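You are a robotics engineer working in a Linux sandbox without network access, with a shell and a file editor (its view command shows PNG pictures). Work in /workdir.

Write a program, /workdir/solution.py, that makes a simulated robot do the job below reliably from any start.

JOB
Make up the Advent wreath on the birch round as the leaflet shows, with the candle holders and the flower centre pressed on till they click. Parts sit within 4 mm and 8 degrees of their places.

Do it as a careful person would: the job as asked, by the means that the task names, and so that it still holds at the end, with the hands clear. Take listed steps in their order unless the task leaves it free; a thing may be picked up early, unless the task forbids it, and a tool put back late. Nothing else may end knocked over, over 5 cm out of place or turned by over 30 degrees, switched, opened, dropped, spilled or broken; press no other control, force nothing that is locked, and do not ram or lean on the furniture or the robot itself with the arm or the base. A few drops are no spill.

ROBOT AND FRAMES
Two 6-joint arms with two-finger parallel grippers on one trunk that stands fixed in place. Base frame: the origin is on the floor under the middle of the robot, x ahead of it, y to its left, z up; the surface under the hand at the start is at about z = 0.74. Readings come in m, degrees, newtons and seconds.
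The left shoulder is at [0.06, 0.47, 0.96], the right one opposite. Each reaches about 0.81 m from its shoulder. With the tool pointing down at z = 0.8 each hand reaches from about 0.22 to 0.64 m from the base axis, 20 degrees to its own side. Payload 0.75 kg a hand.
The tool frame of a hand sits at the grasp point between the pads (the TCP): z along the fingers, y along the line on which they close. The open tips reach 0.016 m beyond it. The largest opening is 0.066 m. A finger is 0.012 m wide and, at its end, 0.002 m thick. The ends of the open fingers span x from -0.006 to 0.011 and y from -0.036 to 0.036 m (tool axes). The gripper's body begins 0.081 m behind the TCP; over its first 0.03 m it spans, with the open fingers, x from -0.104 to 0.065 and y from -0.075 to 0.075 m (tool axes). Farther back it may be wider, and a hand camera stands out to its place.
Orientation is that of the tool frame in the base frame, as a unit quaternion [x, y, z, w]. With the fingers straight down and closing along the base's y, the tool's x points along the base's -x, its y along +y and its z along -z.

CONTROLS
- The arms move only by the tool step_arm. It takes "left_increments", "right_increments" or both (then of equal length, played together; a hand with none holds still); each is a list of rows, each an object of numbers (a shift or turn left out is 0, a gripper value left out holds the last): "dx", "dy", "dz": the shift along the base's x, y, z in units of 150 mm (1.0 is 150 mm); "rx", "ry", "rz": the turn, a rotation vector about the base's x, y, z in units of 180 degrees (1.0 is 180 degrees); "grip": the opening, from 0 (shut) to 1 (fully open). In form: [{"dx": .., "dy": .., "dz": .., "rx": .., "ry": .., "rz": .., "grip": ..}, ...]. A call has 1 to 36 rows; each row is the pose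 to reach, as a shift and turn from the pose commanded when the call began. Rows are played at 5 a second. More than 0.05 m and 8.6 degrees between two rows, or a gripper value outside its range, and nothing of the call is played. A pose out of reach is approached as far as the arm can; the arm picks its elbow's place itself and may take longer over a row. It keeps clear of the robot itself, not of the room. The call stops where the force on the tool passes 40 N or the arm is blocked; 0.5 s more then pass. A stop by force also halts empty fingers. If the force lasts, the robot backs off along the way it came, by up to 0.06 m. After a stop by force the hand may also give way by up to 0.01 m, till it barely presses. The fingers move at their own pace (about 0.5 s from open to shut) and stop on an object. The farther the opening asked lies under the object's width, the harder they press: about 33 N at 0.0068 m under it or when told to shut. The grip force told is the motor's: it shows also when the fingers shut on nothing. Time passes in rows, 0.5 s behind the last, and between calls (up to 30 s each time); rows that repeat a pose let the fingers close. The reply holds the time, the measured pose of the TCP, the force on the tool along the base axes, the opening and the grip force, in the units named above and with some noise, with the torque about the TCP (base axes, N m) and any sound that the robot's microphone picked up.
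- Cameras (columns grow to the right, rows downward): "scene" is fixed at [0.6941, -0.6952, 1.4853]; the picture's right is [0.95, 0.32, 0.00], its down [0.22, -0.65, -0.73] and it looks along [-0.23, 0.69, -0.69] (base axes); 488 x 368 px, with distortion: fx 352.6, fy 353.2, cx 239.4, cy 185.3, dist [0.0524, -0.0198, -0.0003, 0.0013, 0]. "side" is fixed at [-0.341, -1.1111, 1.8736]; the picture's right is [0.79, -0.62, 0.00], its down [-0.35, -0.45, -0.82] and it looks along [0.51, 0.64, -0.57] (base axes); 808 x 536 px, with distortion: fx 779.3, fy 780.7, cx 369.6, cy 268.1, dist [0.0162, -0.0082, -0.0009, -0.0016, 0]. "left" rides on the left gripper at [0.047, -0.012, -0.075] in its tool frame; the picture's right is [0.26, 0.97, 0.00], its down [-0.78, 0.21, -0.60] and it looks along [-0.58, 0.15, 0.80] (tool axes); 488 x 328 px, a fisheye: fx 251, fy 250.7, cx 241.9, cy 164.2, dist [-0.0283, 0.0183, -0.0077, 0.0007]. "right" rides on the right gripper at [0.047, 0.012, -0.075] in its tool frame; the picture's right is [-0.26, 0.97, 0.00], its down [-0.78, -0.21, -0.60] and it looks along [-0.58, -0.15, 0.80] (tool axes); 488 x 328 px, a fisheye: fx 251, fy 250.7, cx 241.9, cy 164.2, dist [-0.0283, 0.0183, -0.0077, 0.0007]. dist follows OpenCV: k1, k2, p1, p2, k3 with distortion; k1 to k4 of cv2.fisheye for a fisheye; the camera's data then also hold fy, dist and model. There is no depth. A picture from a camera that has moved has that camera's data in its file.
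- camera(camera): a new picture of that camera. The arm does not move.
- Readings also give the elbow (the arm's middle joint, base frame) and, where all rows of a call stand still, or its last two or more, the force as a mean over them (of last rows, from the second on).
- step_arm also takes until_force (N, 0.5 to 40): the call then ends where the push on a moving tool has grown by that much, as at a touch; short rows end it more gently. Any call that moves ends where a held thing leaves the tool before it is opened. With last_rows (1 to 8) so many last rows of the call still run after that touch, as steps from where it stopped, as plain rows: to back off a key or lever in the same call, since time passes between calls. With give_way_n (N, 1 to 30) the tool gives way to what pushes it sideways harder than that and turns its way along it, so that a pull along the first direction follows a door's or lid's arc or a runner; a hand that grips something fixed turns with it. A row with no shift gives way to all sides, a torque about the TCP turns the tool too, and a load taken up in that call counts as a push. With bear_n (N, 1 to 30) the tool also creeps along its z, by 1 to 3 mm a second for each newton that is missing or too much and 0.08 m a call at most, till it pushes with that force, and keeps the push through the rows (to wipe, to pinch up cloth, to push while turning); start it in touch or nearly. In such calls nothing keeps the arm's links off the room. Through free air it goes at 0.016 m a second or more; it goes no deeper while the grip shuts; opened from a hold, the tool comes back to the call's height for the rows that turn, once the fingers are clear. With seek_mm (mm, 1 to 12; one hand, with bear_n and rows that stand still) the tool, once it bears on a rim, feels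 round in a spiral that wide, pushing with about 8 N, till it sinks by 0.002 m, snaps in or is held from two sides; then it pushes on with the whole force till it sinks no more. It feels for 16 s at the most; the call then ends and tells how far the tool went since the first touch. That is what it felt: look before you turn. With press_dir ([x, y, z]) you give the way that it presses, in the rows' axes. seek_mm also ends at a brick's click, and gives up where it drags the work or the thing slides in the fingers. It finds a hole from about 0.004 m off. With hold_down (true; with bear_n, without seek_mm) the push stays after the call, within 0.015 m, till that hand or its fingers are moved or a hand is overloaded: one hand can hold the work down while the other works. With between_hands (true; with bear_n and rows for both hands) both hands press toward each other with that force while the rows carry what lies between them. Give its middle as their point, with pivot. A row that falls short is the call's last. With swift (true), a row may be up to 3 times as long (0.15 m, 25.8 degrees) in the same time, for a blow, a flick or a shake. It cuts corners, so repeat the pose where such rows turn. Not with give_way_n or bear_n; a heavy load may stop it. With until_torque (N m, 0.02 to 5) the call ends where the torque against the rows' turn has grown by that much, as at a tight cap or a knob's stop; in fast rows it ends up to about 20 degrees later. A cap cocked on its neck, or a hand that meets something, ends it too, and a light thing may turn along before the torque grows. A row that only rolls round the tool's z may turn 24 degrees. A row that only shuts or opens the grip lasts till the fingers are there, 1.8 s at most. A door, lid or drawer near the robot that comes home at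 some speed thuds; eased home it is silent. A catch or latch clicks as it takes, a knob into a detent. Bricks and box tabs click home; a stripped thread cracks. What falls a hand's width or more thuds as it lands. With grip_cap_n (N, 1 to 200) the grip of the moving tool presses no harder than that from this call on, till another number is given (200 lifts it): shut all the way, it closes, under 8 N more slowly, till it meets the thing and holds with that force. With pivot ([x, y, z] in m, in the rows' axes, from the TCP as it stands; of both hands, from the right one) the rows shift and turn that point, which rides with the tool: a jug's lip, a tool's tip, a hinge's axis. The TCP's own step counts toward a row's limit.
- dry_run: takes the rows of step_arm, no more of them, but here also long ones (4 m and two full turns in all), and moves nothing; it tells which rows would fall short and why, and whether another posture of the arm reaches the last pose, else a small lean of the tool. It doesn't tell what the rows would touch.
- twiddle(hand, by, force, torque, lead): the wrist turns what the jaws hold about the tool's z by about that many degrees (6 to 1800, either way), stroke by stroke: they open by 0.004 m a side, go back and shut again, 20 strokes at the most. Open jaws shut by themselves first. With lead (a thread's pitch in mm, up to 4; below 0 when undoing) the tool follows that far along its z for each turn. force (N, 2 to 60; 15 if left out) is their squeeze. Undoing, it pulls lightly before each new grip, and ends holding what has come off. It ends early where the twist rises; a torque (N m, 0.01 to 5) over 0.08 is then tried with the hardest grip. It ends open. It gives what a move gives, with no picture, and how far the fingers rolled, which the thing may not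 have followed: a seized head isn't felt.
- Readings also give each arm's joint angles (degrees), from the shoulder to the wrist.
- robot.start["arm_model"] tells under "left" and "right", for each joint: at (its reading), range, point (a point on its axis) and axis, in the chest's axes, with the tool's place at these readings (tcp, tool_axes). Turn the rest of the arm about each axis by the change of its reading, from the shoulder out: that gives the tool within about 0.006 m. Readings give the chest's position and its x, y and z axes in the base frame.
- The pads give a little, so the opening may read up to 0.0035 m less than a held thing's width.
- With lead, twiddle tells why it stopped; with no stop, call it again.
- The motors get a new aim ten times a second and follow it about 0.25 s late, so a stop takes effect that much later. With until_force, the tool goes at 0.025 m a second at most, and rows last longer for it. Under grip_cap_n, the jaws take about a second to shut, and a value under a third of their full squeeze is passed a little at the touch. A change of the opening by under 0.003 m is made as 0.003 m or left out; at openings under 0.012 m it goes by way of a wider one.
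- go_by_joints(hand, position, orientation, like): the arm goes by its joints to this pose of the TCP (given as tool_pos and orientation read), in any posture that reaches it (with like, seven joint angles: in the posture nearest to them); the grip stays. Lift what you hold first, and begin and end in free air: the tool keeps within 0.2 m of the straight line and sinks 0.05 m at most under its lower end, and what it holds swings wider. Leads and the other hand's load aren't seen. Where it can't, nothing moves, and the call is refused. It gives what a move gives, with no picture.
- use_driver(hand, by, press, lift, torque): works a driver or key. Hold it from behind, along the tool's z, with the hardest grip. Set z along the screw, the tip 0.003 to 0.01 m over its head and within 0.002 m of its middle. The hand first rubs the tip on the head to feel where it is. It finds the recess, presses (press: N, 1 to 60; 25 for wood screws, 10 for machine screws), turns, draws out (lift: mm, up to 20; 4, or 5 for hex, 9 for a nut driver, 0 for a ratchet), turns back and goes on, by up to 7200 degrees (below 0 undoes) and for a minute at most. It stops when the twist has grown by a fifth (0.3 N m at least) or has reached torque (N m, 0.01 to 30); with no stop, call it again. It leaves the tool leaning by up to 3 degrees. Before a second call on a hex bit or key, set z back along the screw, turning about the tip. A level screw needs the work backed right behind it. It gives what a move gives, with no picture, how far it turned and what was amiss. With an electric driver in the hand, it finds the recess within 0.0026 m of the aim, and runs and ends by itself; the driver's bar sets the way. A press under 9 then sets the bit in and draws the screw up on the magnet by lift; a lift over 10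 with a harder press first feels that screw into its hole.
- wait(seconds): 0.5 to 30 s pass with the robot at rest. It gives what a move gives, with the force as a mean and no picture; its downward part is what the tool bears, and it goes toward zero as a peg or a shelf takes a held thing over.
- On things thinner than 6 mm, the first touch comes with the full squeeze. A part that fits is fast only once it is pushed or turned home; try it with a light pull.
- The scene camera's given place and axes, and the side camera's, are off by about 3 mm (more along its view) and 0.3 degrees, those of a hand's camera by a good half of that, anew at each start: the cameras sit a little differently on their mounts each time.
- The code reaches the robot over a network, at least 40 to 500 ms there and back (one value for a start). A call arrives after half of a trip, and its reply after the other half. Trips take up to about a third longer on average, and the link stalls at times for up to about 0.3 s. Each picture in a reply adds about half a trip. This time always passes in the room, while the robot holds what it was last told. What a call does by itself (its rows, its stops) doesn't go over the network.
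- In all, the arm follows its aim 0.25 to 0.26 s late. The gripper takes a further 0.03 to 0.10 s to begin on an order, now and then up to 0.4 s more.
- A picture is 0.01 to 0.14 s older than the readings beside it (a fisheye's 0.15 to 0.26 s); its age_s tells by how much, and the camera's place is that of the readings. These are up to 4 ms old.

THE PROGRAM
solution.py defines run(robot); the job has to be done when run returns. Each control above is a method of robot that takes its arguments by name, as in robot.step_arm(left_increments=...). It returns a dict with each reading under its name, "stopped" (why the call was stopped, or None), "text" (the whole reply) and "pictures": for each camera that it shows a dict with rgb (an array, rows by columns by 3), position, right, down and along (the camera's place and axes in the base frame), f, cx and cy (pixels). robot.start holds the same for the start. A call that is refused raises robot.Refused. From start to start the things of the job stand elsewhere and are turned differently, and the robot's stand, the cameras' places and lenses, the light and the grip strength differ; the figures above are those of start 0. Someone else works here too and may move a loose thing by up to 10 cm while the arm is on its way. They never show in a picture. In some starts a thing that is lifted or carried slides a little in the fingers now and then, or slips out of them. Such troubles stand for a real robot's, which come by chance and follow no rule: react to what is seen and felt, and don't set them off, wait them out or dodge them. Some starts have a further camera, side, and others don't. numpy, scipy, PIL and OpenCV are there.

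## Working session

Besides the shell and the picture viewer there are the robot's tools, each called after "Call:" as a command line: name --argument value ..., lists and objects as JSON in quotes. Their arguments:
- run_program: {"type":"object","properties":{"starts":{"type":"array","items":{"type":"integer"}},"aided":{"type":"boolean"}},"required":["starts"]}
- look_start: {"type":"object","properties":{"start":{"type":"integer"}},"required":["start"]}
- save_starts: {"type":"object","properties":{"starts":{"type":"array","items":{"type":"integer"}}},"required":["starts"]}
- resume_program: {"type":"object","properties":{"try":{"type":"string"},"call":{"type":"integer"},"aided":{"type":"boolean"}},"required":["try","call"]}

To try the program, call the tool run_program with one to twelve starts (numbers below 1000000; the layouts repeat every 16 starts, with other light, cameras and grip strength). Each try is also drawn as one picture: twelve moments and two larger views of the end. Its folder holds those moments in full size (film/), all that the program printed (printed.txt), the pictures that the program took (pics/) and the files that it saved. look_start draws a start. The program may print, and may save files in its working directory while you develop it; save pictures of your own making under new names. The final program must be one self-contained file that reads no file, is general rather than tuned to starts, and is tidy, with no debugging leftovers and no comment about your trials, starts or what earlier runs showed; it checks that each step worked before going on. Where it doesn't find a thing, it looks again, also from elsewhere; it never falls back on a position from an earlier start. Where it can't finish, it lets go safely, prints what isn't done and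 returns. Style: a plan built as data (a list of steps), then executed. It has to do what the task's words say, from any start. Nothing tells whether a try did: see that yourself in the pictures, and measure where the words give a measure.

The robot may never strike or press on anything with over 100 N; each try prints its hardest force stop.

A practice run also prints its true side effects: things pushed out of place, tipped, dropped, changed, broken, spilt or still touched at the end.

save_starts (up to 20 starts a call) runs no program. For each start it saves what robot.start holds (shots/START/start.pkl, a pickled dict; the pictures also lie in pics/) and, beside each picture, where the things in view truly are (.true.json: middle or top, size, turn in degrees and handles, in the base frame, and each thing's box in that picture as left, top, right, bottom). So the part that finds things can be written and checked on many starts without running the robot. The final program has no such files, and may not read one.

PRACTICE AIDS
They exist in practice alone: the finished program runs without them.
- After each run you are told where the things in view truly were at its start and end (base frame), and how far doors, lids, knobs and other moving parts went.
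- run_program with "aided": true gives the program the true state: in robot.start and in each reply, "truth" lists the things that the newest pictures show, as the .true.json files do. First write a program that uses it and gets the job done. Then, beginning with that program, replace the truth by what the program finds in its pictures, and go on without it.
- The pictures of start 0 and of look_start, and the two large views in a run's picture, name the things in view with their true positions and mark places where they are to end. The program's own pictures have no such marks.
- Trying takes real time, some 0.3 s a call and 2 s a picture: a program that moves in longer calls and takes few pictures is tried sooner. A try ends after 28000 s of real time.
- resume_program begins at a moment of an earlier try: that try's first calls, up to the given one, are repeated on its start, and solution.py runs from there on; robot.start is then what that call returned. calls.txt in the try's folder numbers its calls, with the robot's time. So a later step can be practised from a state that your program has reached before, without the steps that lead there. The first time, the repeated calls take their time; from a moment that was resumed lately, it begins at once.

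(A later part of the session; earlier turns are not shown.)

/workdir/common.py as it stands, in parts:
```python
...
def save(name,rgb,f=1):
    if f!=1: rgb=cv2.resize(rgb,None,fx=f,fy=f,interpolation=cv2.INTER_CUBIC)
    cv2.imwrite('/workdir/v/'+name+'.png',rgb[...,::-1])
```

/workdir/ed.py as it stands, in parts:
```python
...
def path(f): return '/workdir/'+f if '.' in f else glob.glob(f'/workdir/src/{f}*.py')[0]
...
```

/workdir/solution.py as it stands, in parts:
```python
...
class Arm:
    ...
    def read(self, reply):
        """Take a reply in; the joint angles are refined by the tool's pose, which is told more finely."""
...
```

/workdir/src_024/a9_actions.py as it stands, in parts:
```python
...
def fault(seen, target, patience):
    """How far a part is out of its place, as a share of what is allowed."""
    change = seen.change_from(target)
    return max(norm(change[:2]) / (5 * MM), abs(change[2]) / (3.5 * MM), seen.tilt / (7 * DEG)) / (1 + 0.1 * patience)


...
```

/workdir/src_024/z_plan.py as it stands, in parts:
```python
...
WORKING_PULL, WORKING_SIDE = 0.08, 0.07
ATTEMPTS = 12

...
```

```bash
cd /workdir && cat > t102.py <<'EOF'
import glob, os
from PIL import Image, ImageDraw
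EV = {76:[281],77:[253],78:[342],79:[138,406,463,495,773],81:[673,765],82:[197,209,647],85:[102],86:[279],87:[493,564,614,664,978]}
items = []
for s, evs in EV.items():
    cams = [int(l.split()[0]) for l in open(f'runs/024_start{s}/calls.txt') if l.split()[3] == 'camera']
    fs = sorted(glob.glob(f'runs/024_start{s}/pics/*.png'), key=lambda f: int(os.path.basename(f).split('_')[0]))[4:]
    for e in evs:
        k = sum(c < e for c in cams)
        items.append((s, e, [(cams[i], fs[i]) for i in (k-3, k-2, k-1)]))
W, H = 440, 296
for n in range(0, len(items), 5):
    sheet = Image.new('RGB', (W*3, H*5))
    for r, (s, e, pics) in enumerate(items[n:n+5]):
        for c, (call, f) in enumerate(pics):
            im = Image.open(f).convert('RGB').resize((W, H)); d = ImageDraw.Draw(im)
            d.rectangle((110, 280, 330, 296), fill='black'); d.text((115, 282), f'start {s} rec {e} call {call} {os.path.basename(f)[-9:-4]}', fill='yellow')
            sheet.paste(im, (W*c, H*r))
    sheet.save(f'v/rec024_{n//5}.png')
print(len(items))
EOF
python t102.py
```

```text
20
```

View /workdir/v/rec024_0.png

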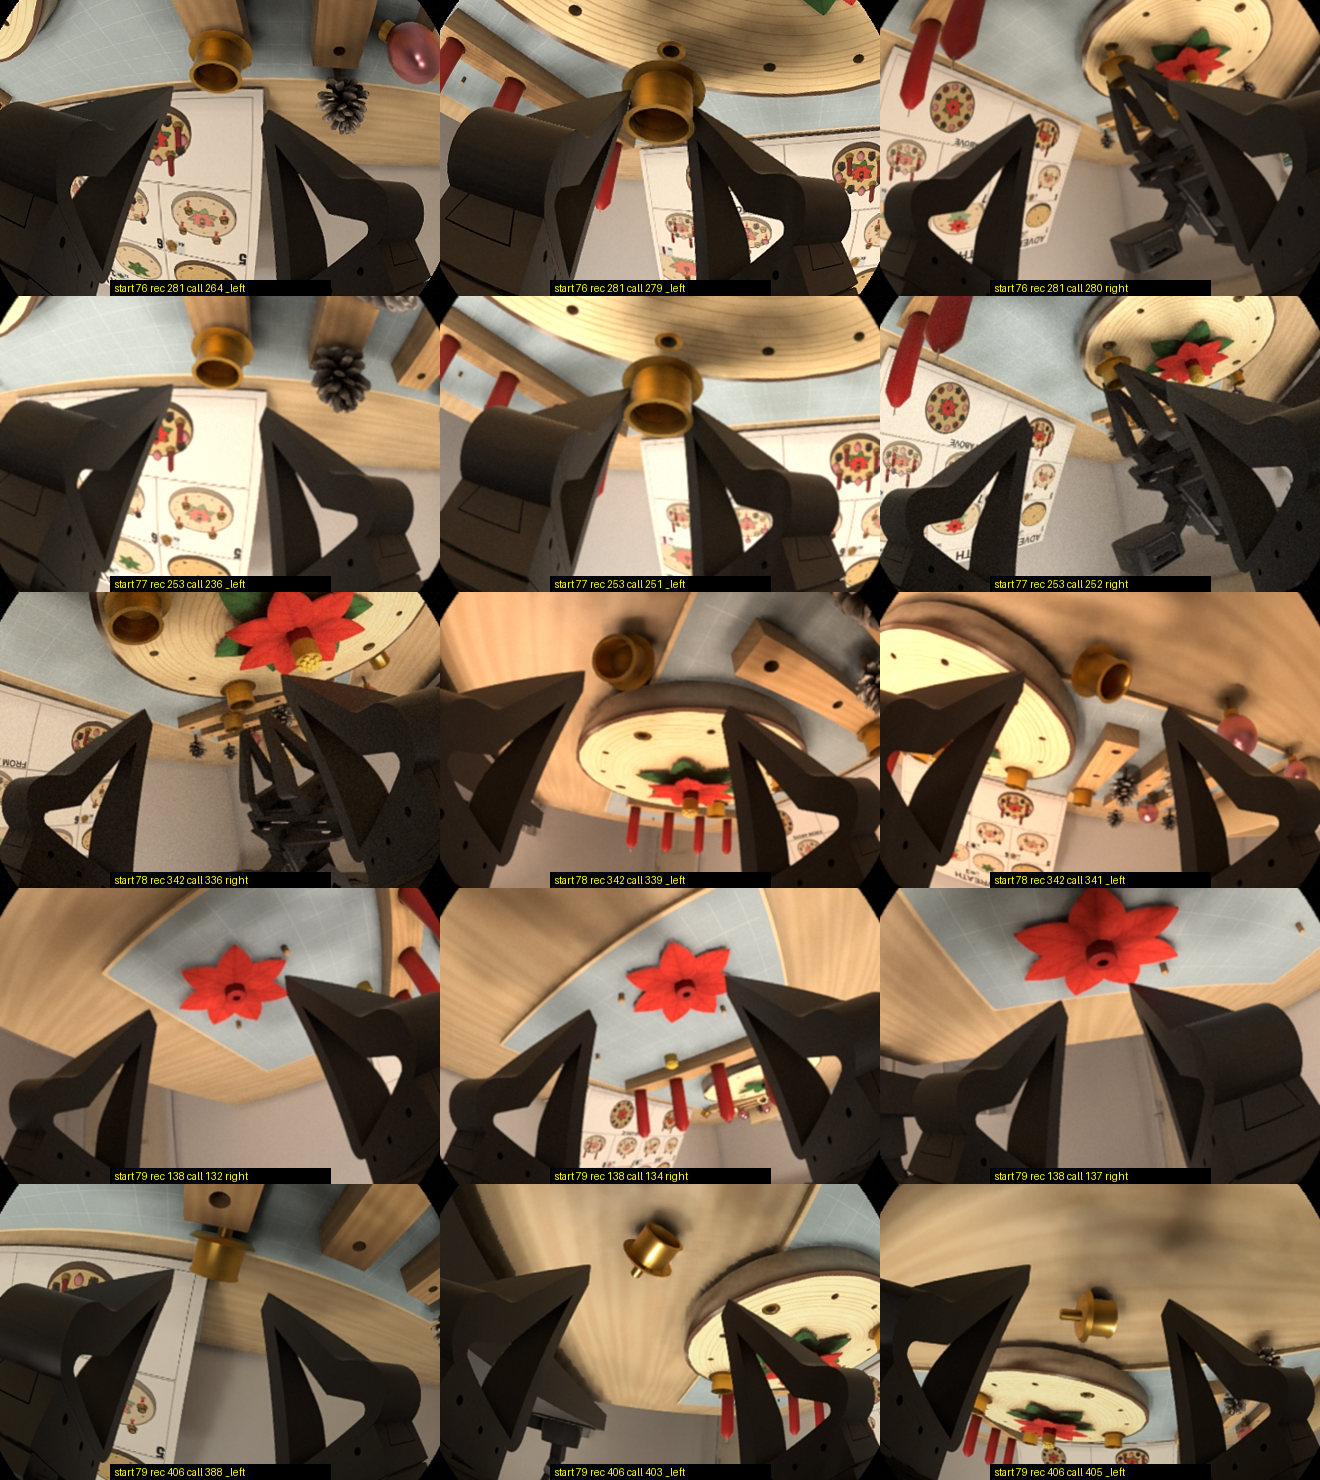

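View /workdir/v/rec024_1.png

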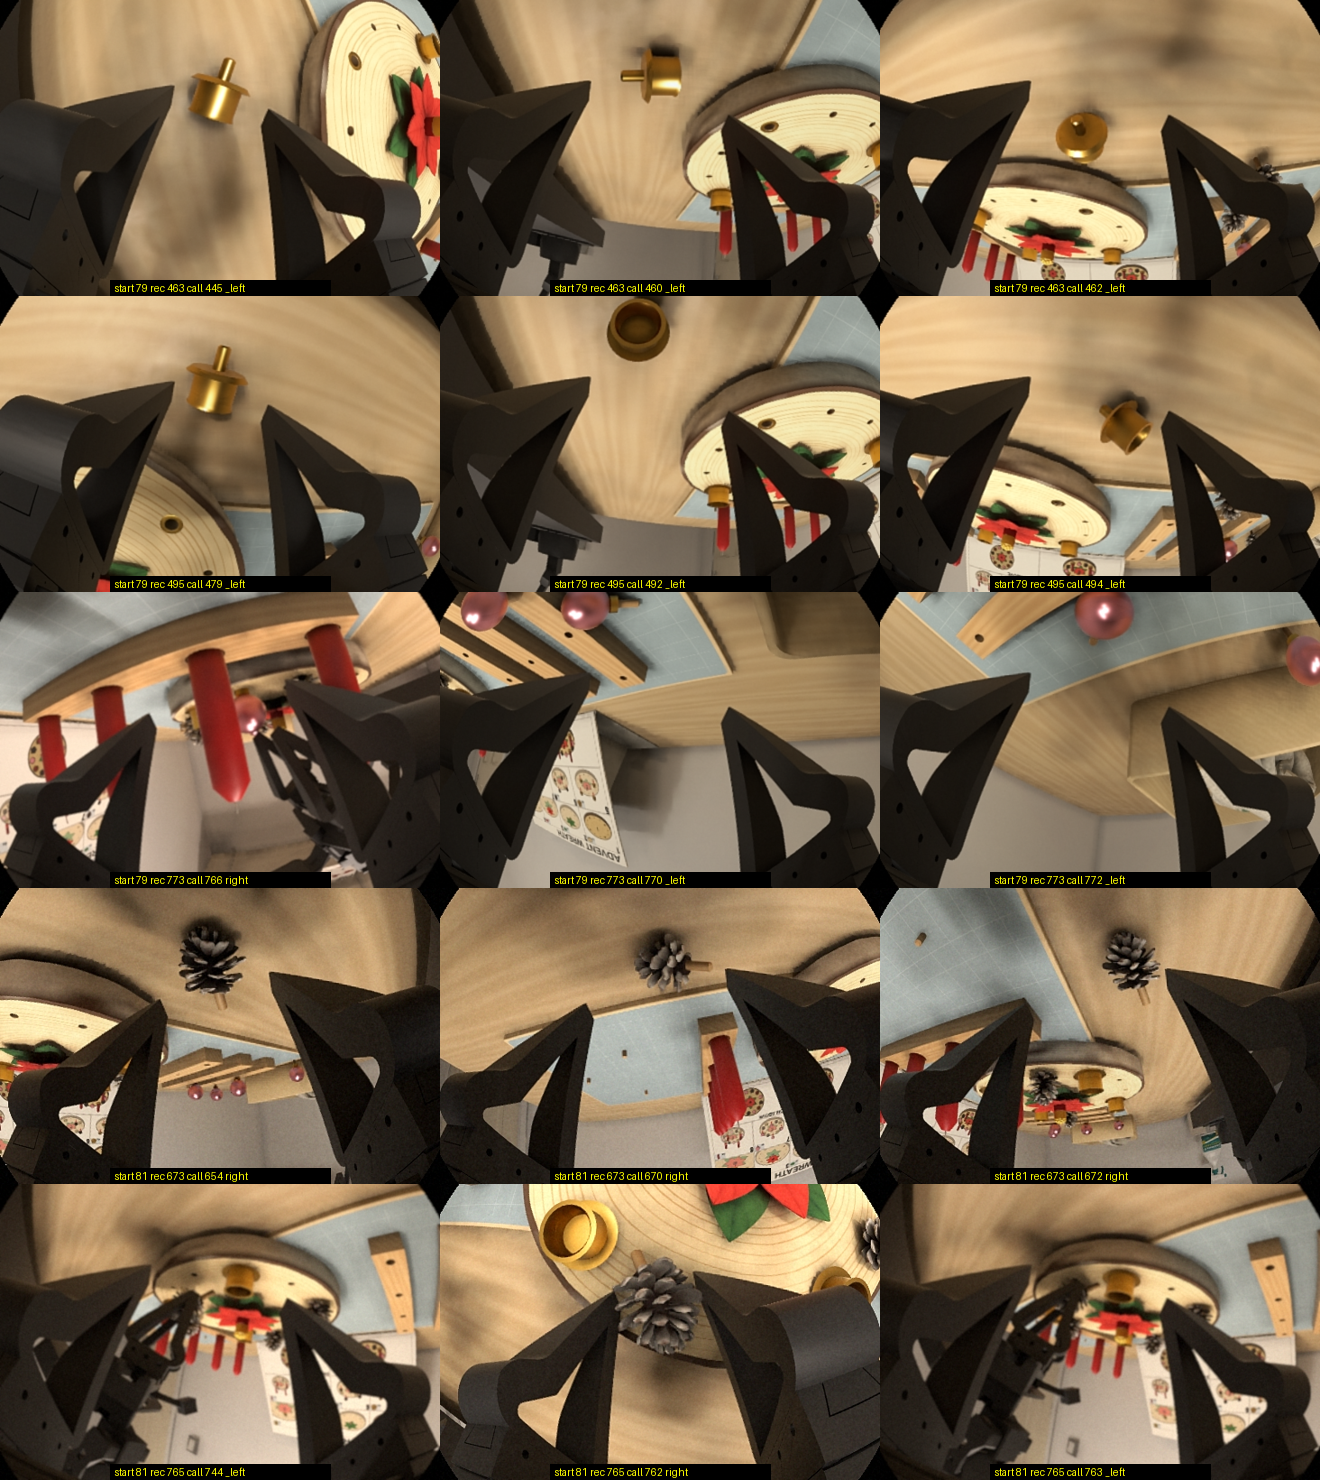

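View /workdir/v/rec024_2.png

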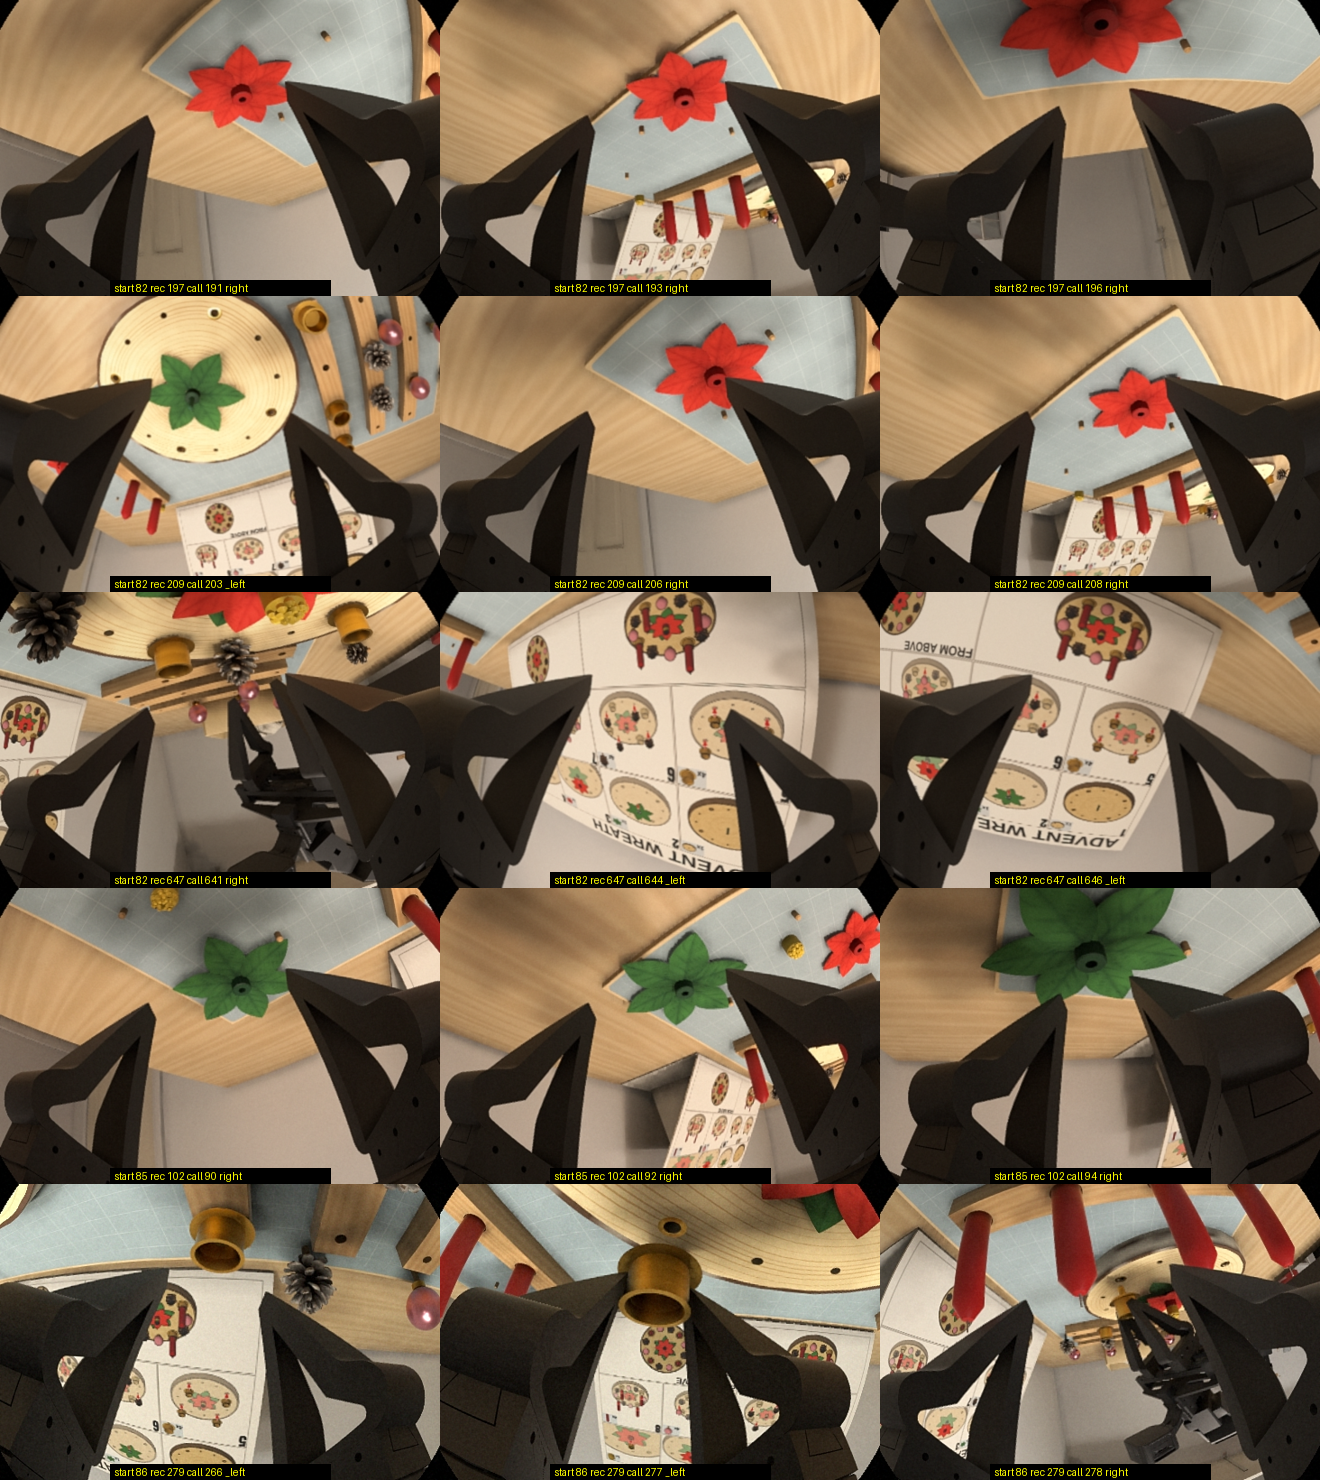

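View /workdir/v/rec024_3.png

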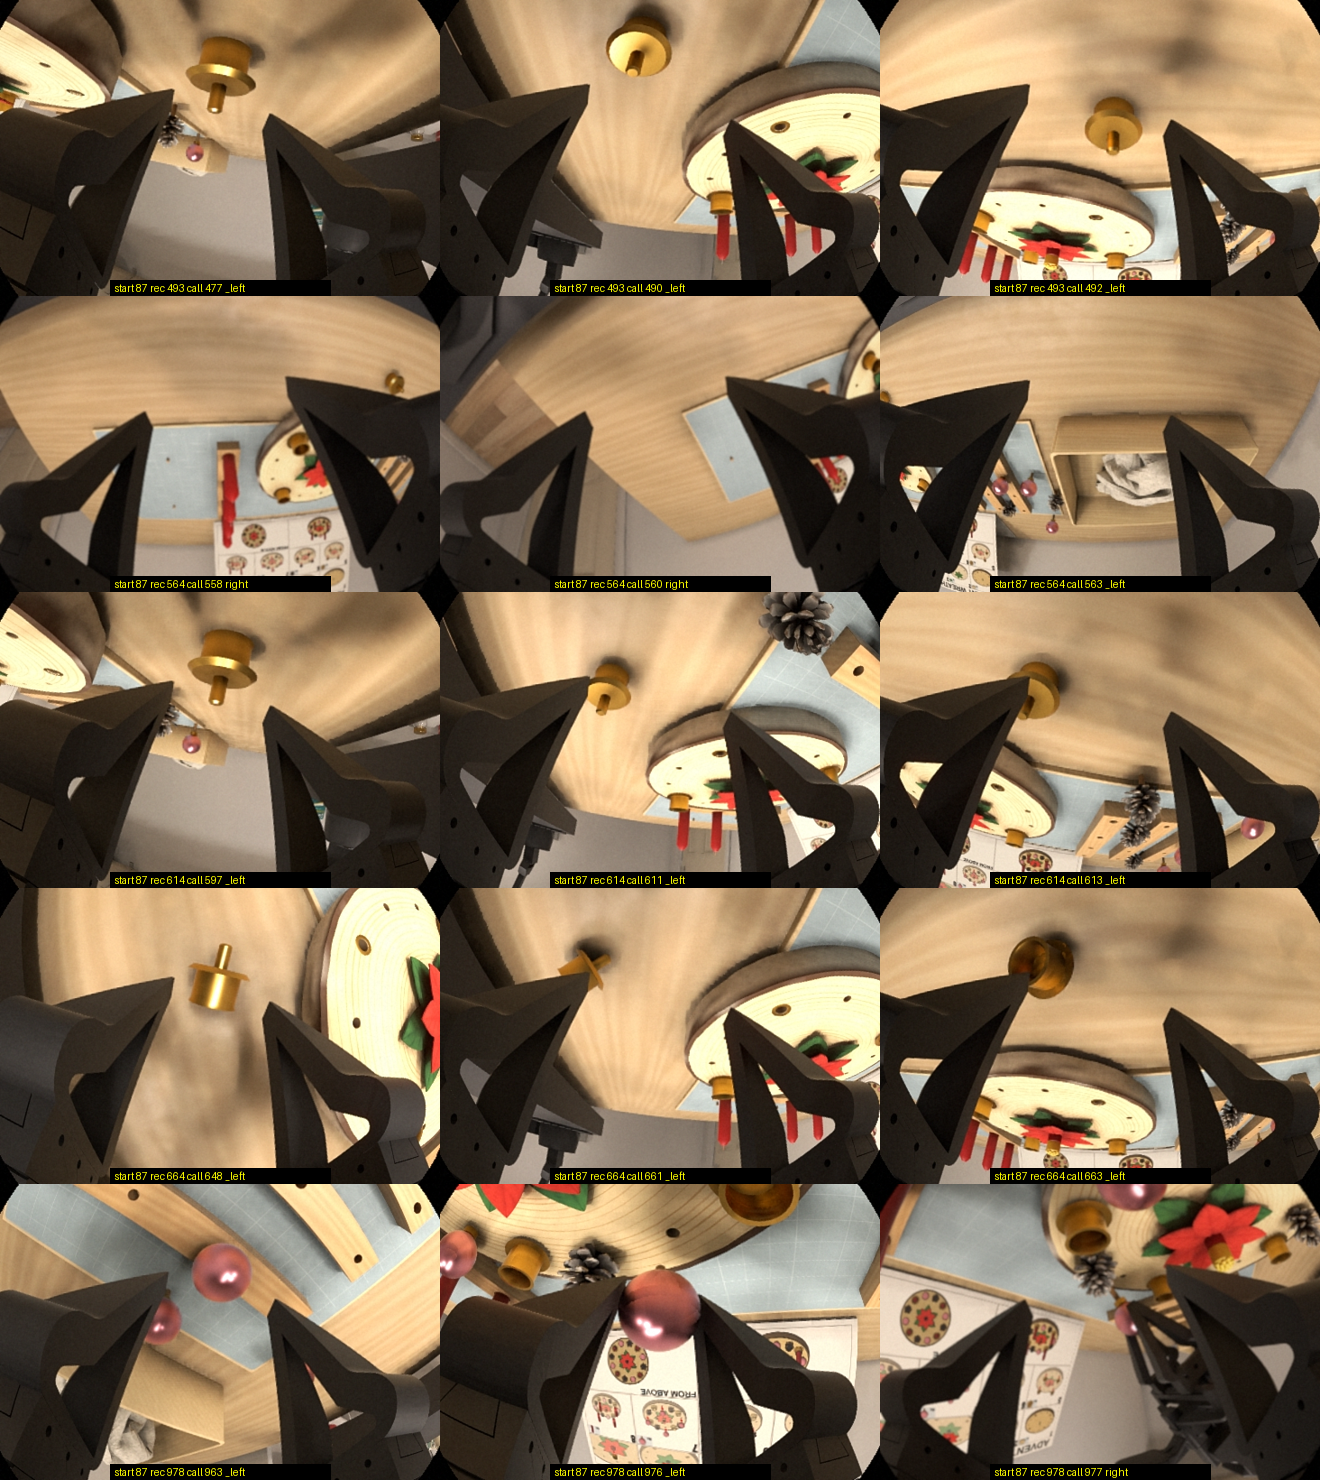

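```bash
cd /workdir
cat src/dev.py | head -60; grep -n "debug(" src/a9_actions.py src/z_plan.py; for r in 020 023; do python t97.py $r; done
```

```text
import pickle, time, traceback
np.set_printoptions(precision=1, suppress=True, linewidth=220)
REC = None
class Rec:
    """dev recorder"""
    def __init__(s, robot):
        s._r=robot; s.start=robot.start; s.Refused=robot.Refused; s.log=[]; s.n=0; s.t=0; s.world=None; s.f=open('debug.txt','w')
    def __getattr__(s, name):
        f=getattr(s._r,name)
        def g(**kw):
            o=f(**kw); s.n+=1; s.t=o.get('time',s.t)
            e={k:v for k,v in o.items()}; e['n']=s.n
            if name=='camera':
                e['pictures']={c:{**p,'rgb':cv2.imencode('.jpg',p['rgb'],[1,97,cv2.IMWRITE_JPEG_SAMPLING_FACTOR,cv2.IMWRITE_JPEG_SAMPLING_FACTOR_444])[1]} for c,p in o['pictures'].items()}
                w=s.world; e['q']={a.side:a.q for a in w.arms}; e['world']=dict(state=w.calibration.state.copy(),loose=[(p.kind.name,p.frame) for p in w.loose],filled=[(p.kind.name,p.part.frame) for p in w.filled],
                    arms={a.side:(a.mount,a.white,a.width,a.load and (a.load.kind.name,a.load.frame)) for a in w.arms})
            s.log.append((name,kw,e))
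            ex=[l for l in o['text'].split('\n') if not l.startswith(('left_','right_','chest','time','taken','truth')) and 'joints allow' not in l and 'stops so far' not in l]
            if ex or o['stopped']: debug('   #',o['stopped'],[l[:260] for l in ex])
            return o
        return g
def show(x):
    if isinstance(x,Part): return '<%s foot %s tilt %.0f az %.0f>'%(x.kind.name,x.foot/MM,x.tilt/DEG,bearing(x.axis if not x.kind.leaves else x.frame[:3,0])/DEG)
    if isinstance(x,(float,np.floating)): return '%.2f'%x
    if isinstance(x,tuple): return '('+' '.join(map(show,x))+')'
    return str(x)
def debug(*a,**k):
    if REC is None: print(*map(show,a)); return
    line='%d|%.0f '%(REC.n,REC.t)+' '.join(map(show,a)); REC.f.write(line+'\n'); REC.f.flush()
    REC.log.append(('mark',a[0],dict(n=REC.n,state=REC.world.calibration.state.copy(),parts=[(x.kind.name,x.frame) for x in a if isinstance(x,Part)])))
    if a[0] in('TROUBLE',): print(line)
_World=World
class World(_World):
    def __init__(s,arms):
        super().__init__(arms)
        if REC: REC.world=s
_run=run
def run(robot):
    global REC
    REC=Rec(robot); t0=time.process_time()
    try: (globals().get('main') or _run)(REC)
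    except Exception: debug('TROUBLE',traceback.format_exc())
    finally: pickle.dump(REC.log,open('log.pkl','wb')); print('cpu %.0f s, filled %d'%(time.process_time()-t0,len(REC.world.filled)))
src/a9_actions.py:36:        debug('search', len(views), [world.missing(kind) for kind in kinds])
src/a9_actions.py:48:            debug('inspect', found, merit, certain)
src/a9_actions.py:108:        debug('whorl', seen, merit, seen.spin_from(target) / DEG, (seen.middle - target.middle) / MM)
src/a9_actions.py:132:    debug('close_in', arm.offset(PADS, target) / MM, turn_of(arm.tool[:3, :3] @ tool[:3, :3].T) / DEG)
src/a9_actions.py:163:    debug('pre-grasp', seen.change_from(part) / np.repeat([MM, DEG], 3), likeness(world, view, seen))
src/a9_actions.py:167:    debug('grip', arm.width / MM)
src/a9_actions.py:188:        debug('laid', world.loose[-1])
src/a9_actions.py:202:    debug('TURN', part, grasp.arm.side, grasp.lean / DEG, grasp.cost)
src/a9_actions.py:218:    debug('pinch', grasp.arm.side, grasp.cost, grasp.arm.width / MM, grasp.arm.reply[grasp.arm.side + '_grasp_force'], angle_between(grasp.tool[:3, 2], -UP) / DEG, grasp.arm.look() and 0)
src/a9_actions.py:273:    debug('in hand', held.change_from(arm.load) / np.repeat([MM, DEG], 3), score, held.moved(own.tool), 'off', arm.offset(held.foot, mouth_of(world, place)) / MM)
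src/a9_actions.py:312:        debug('hover', miss / MM)
src/a9_actions.py:337:        debug('blocked')
src/a9_actions.py:377:        debug('placed', seen.change_from(target) / np.repeat([MM, DEG], 3), [round(float(likeness(world, view, seen)[0]), 2) for view in views], arm.clicked, seen)
src/z_plan.py:43:    debug('glimpse', middle / MM)
src/z_plan.py:62:    debug('calibrated', [len(s[2]) for s in sightings], calibration.miss, calibration.spot / [MM, MM, DEG])
src/z_plan.py:70:    debug('stock', *world.loose)
src/z_plan.py:115:    debug('MOVE', kind.name, place.hole, grasp.arm.side, grasp.lean / DEG, moves[place][0], place=place)
src/z_plan.py:132:            debug('TROUBLE', caught)
src/z_plan.py:147:            debug('TROUBLE', repr(__import__('sys').exc_info()[1]))
src/z_plan.py:164:        debug('review', place.kind.name, place.hole, np.array(scores))
t48 To
t49 xc TTo
t50 xg xg xxxxxo
t53 xr xr To Tb
t55 xr Tf xc Txc
t56 xr
t57 xo
t58 xg Tf TxxTo
t59 xg xg xg To
t61 xTc
t62 xr xxf xc
t63 xr TxTc xo xxTo
t64 TTTxo xb xb Tb xr TTr
t65 xo To
t66 xc xxxc xxo
t67 To
t68 xc Tb
t69 xo To xb Tb
t70 Tf
t71 Tf Txc
t72
t73 xxTo
t74 Tf xc xo TxTo
t75 xTo xb
```

```bash
cd /workdir && for f in runs/019_start*/debug.txt runs/020_start*/debug.txt runs/023_start*/debug.txt; do if grep -qi "TURN.*holder" $f; then echo "== $f"; grep -i "holder" $f | grep -i "TURN\|TROUBLE\|inspect\|lay\|MOVE\|found" | cut -c1-170 | head -30; fi; done | head -170
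```

```text
== runs/019_start39/debug.txt
251|522 inspect <candle holder foot [594.8 267.2 752.7] tilt 1 az -37> 1.27 True
251|522 MOVE candle holder 9 left 30.00 3.95
293|602 inspect <candle holder foot [365.8 345.7 739.5] tilt 1 az -33> 0.99 True
293|602 MOVE candle holder 0 left 10.00 1.79
333|674 inspect <candle holder foot [525.  267.4 752.4] tilt 1 az -12> 1.25 True
333|674 MOVE candle holder 6 left 10.00 1.80
373|747 inspect <candle holder foot [706.9 278.5 759. ] tilt 92 az -0> 0.88 True
373|747 TURN <candle holder foot [706.9 278.5 759. ] tilt 92 az -0> left 131.71 5.12
384|764 TROUBLE the fingers missed the candle holder
393|782 inspect <candle holder foot [710.7 279.7 761.2] tilt 101 az -5> 0.86 True
393|782 TURN <candle holder foot [710.7 279.7 761.2] tilt 101 az -5> left 140.63 8.57
402|796 TROUBLE the fingers missed the candle holder
411|814 inspect <candle holder foot [710.9 278.2 761.7] tilt 102 az -5> 0.88 True
411|814 TURN <candle holder foot [710.9 278.2 761.7] tilt 102 az -5> left 140.09 11.16
421|829 TROUBLE the fingers missed the candle holder
430|848 inspect <candle holder foot [713.6 291.6 761.7] tilt 102 az -10> 0.89 True
430|848 TURN <candle holder foot [713.6 291.6 761.7] tilt 102 az -10> left 141.26 9.36
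440|871 TROUBLE the fingers missed the candle holder
450|895 inspect <candle holder foot [713.8 287.3 761.9] tilt 103 az -9> 0.89 True
450|895 TURN <candle holder foot [713.8 287.3 761.9] tilt 103 az -9> left 142.57 12.10
464|924 TROUBLE the fingers missed the candle holder
474|947 inspect <candle holder foot [714.3 285.6 762.2] tilt 104 az -10> 0.87 True
474|947 TURN <candle holder foot [714.3 285.6 762.2] tilt 104 az -10> left 140.31 11.32
495|1036 inspect <candle holder foot [291.7 111.8 760.7] tilt 104 az 77> 0.75 True
495|1036 TURN <candle holder foot [291.7 111.8 760.7] tilt 104 az 77> left 70.00 2.01
514|1085 inspect <candle holder foot [274.6 135.7 740.2] tilt 49 az 3> 0.75 True
514|1085 MOVE candle holder 3 left 20.00 2.13
== runs/019_start47/debug.txt
253|556 inspect <candle holder foot [521.  334.3 749.7] tilt 50 az -90> 0.83 True
253|556 MOVE candle holder 9 left 35.00 4.29
263|580 TROUBLE the fingers missed the candle holder
274|610 inspect <candle holder foot [616.  301.2 750.2] tilt 49 az 90> 0.86 True
274|610 MOVE candle holder 9 left 35.00 4.65
283|631 TROUBLE the fingers missed the candle holder
293|665 inspect <candle holder foot [414.9 254.2 747.4] tilt 1 az -40> 0.94 True
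293|665 MOVE candle holder 9 left 35.00 4.79
350|776 inspect <candle holder foot [522.4 334.5 749.7] tilt 50 az -97> 0.84 True
350|776 MOVE candle holder 0 left 15.00 4.25
389|867 inspect <candle holder foot [615.5 302.1 750. ] tilt 48 az 108> 0.84 True
389|867 MOVE candle holder 6 left 20.00 4.52
436|972 inspect <candle holder foot [687.7 291.1 751. ] tilt 48 az -2> 0.73 True
436|972 TURN <candle holder foot [687.7 291.1 751. ] tilt 48 az -2> left 80.00 1.51
455|1028 inspect <candle holder foot [293.7 154.3 742. ] tilt 34 az -2> -0.27 False
455|1028 TROUBLE lost sight of the candle holder
470|1065 inspect <candle holder foot [299.5 143.5 761. ] tilt 104 az 56> 0.84 True
470|1065 TURN <candle holder foot [299.5 143.5 761. ] tilt 104 az 56> left 90.00 1.92
480|1086 TROUBLE the fingers missed the candle holder
489|1112 inspect <candle holder foot [299.9 143.4 761.2] tilt 104 az 55> 0.86 True
489|1112 TURN <candle holder foot [299.9 143.4 761.2] tilt 104 az 55> left -60.00 2.09
509|1173 inspect <candle holder foot [328.4 150.5 785.4] tilt 163 az -15> -0.61 False
509|1173 TROUBLE lost sight of the candle holder
524|1212 inspect <candle holder foot [330.6 152.4 741.1] tilt 49 az 7> 0.84 True
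524|1212 MOVE candle holder 3 left 20.00 3.39
== runs/020_start55/debug.txt
292|642 inspect <candle holder foot [595.1 267.1 753.2] tilt 1 az -31> 1.25 True
292|642 MOVE candle holder 9 left 30.00 3.79
305|672 TROUBLE no way to set the candle holder in as it is held
321|722 inspect <candle holder foot [525.1 267.4 753.1] tilt 1 az -57> 1.26 True
321|722 MOVE candle holder 9 left 30.00 3.94
361|807 inspect <candle holder foot [366.1 345.3 739.9] tilt 1 az -16> 0.97 True
361|807 MOVE candle holder 0 left 10.00 1.69
399|883 inspect <candle holder foot [281.9 138.2 740.7] tilt 49 az 1> 0.84 True
399|883 MOVE candle holder 6 left 25.00 3.87
441|964 inspect <candle holder foot [707.2 278.1 759.5] tilt 92 az -0> 0.89 True
441|964 TURN <candle holder foot [707.2 278.1 759.5] tilt 92 az -0> left 131.64 5.17
457|1002 inspect <candle holder foot [313.9 197.3 739. ] tilt 0 az -39> -0.93 False
457|1002 TROUBLE lost sight of the candle holder
472|1037 inspect <candle holder foot [341.7 242.9 741.1] tilt 48 az 47> 0.88 True
472|1037 MOVE candle holder 3 left 15.00 3.46
== runs/020_start61/debug.txt
213|458 inspect <candle holder foot [667.5 218.7 752. ] tilt 1 az -26> 1.25 True
213|458 MOVE candle holder 9 left 35.00 4.16
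252|536 inspect <candle holder foot [384.3 205.6 739.5] tilt 1 az -24> 0.97 True
252|536 MOVE candle holder 0 left 15.00 1.55
295|620 inspect <candle holder foot [596.9 218.9 752.2] tilt 1 az -25> 1.28 True
295|620 MOVE candle holder 6 left 15.00 1.67
321|669 inspect <candle holder foot [534.1 103.1 775. ] tilt 48 az -20> 0.77 True
321|669 TURN <candle holder foot [534.1 103.1 775. ] tilt 48 az -20> left 67.60 7.45
344|723 inspect <candle holder foot [281.1 128.4 742.5] tilt 49 az -21> 0.84 True
344|723 MOVE candle holder 6 left 25.00 2.23
384|804 inspect <candle holder foot [484.3 236.8 750. ] tilt 50 az 91> 0.90 True
384|804 MOVE candle holder 3 left 25.00 3.18
== runs/020_start63/debug.txt
225|528 inspect <candle holder foot [521.3 334.7 750. ] tilt 51 az -91> 0.83 True
225|528 MOVE candle holder 9 left 35.00 3.97
272|631 inspect <candle holder foot [414.2 254.1 747.7] tilt 2 az -30> 0.97 True
272|631 MOVE candle holder 0 left 15.00 1.57
314|720 inspect <candle holder foot [616.2 301.2 749.7] tilt 48 az 90> 0.84 True
314|720 MOVE candle holder 6 left 25.00 2.80
355|812 inspect <candle holder foot [687.7 291.3 750.4] tilt 47 az -2> 0.74 True
355|812 TURN <candle holder foot [687.7 291.3 750.4] tilt 47 az -2> left 80.00 1.46
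376|868 inspect <candle holder foot [313.3 136.4 777.4] tilt 145 az 91> -0.09 False
376|868 TROUBLE lost sight of the candle holder
391|904 inspect <candle holder foot [306.6 138.7 761.8] tilt 105 az 61> 0.85 True
391|904 TURN <candle holder foot [306.6 138.7 761.8] tilt 105 az 61> left 80.00 1.94
408|954 inspect <candle holder foot [321.4 163.  740.9] tilt 49 az -92> 0.82 True
408|954 MOVE candle holder 3 left 20.00 1.69
== runs/023_start71/debug.txt
277|631 inspect <candle holder foot [594.9 267.2 752.9] tilt 1 az -42> 1.26 True
277|631 MOVE candle holder 9 left 30.00 3.66
319|719 inspect <candle holder foot [366.1 345.9 739.6] tilt 1 az -60> 0.98 True
319|719 MOVE candle holder 0 left 10.00 1.60
358|799 inspect <candle holder foot [524.7 267.6 752.5] tilt 1 az -51> 1.26 True
358|799 MOVE candle holder 6 left 10.00 1.60
400|879 inspect <candle holder foot [707.3 278.4 758.9] tilt 92 az -0> 0.88 True
400|879 TURN <candle holder foot [707.3 278.4 758.9] tilt 92 az -0> left 131.61 5.15
418|921 inspect <candle holder foot [314.8 198.2 738.1] tilt 0 az 156> -0.93 False
418|921 TROUBLE lost sight of the candle holder
433|951 inspect <candle holder foot [340.5 242.9 740.6] tilt 48 az 53> 0.86 True
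433|951 MOVE candle holder 3 left 20.00 4.27
```

```bash
cd /workdir && grep -h "doesn't sit" runs/020_start*/debug.txt runs/023_start*/debug.txt | cut -d' ' -f2- | sort | uniq -c; cat > fix3.py <<'EOF'
def sub(path, a, b):
    s = open(path).read(); assert s.count(a) == 1, (path, a, s.count(a)); open(path, 'w').write(s.replace(a, b))
sub('src/z_plan.py', "ATTEMPTS = 12", "ATTEMPTS = 24")
sub('src/a9_actions.py', "/ (1 + 0.1 * patience)", "/ (1 + 0.1 * min(patience, 4))")
EOF
python fix3.py && ./build.sh && python lint.py; diff v/solution_024.py solution.py; grep -n "debug\|open(\|pickle\|truth" solution.py; grep -n "^ *#" solution.py | grep -v -- "-----"; cp -r src src_025; cp solution.py v/solution_025.py; md5sum solution.py
```

```text
      1 TROUBLE the candle holder doesn't sit
      6 TROUBLE the green leaf whorl doesn't sit
      5 TROUBLE the red petal whorl doesn't sit
2109 solution.py
unused top run
unused local colour_spots tally
default never overridden jacobian step
default never overridden sweep pace
default never overridden outline spacing
longest line 140 0
1869c1869
<     return max(norm(change[:2]) / (5 * MM), abs(change[2]) / (3.5 * MM), seen.tilt / (7 * DEG)) / (1 + 0.1 * patience)
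---
>     return max(norm(change[:2]) / (5 * MM), abs(change[2]) / (3.5 * MM), seen.tilt / (7 * DEG)) / (1 + 0.1 * min(patience, 4))
1906c1906
< ATTEMPTS = 12
---
> ATTEMPTS = 24
451:# How far a joint rests from its aim after being dragged to larger or to smaller angles.
830:# The box, the leaflet on its stand, and the table.
1326:# The width in the fingers, and the height of either the pads' middle or the fingertips' lower corner.
1330:# The tilts at which a part rests on level ground and can be taken again.
1530:# Spots on the table, from the middle of the mat, and the side to look from.
1756:# Sideways offsets in mm for one try after another.
1900:# Lean of the hand, its turn aside, the distance, and how low in the picture the round lies.
7958792efd7ad9612b9685088ab9f643  solution.py
```

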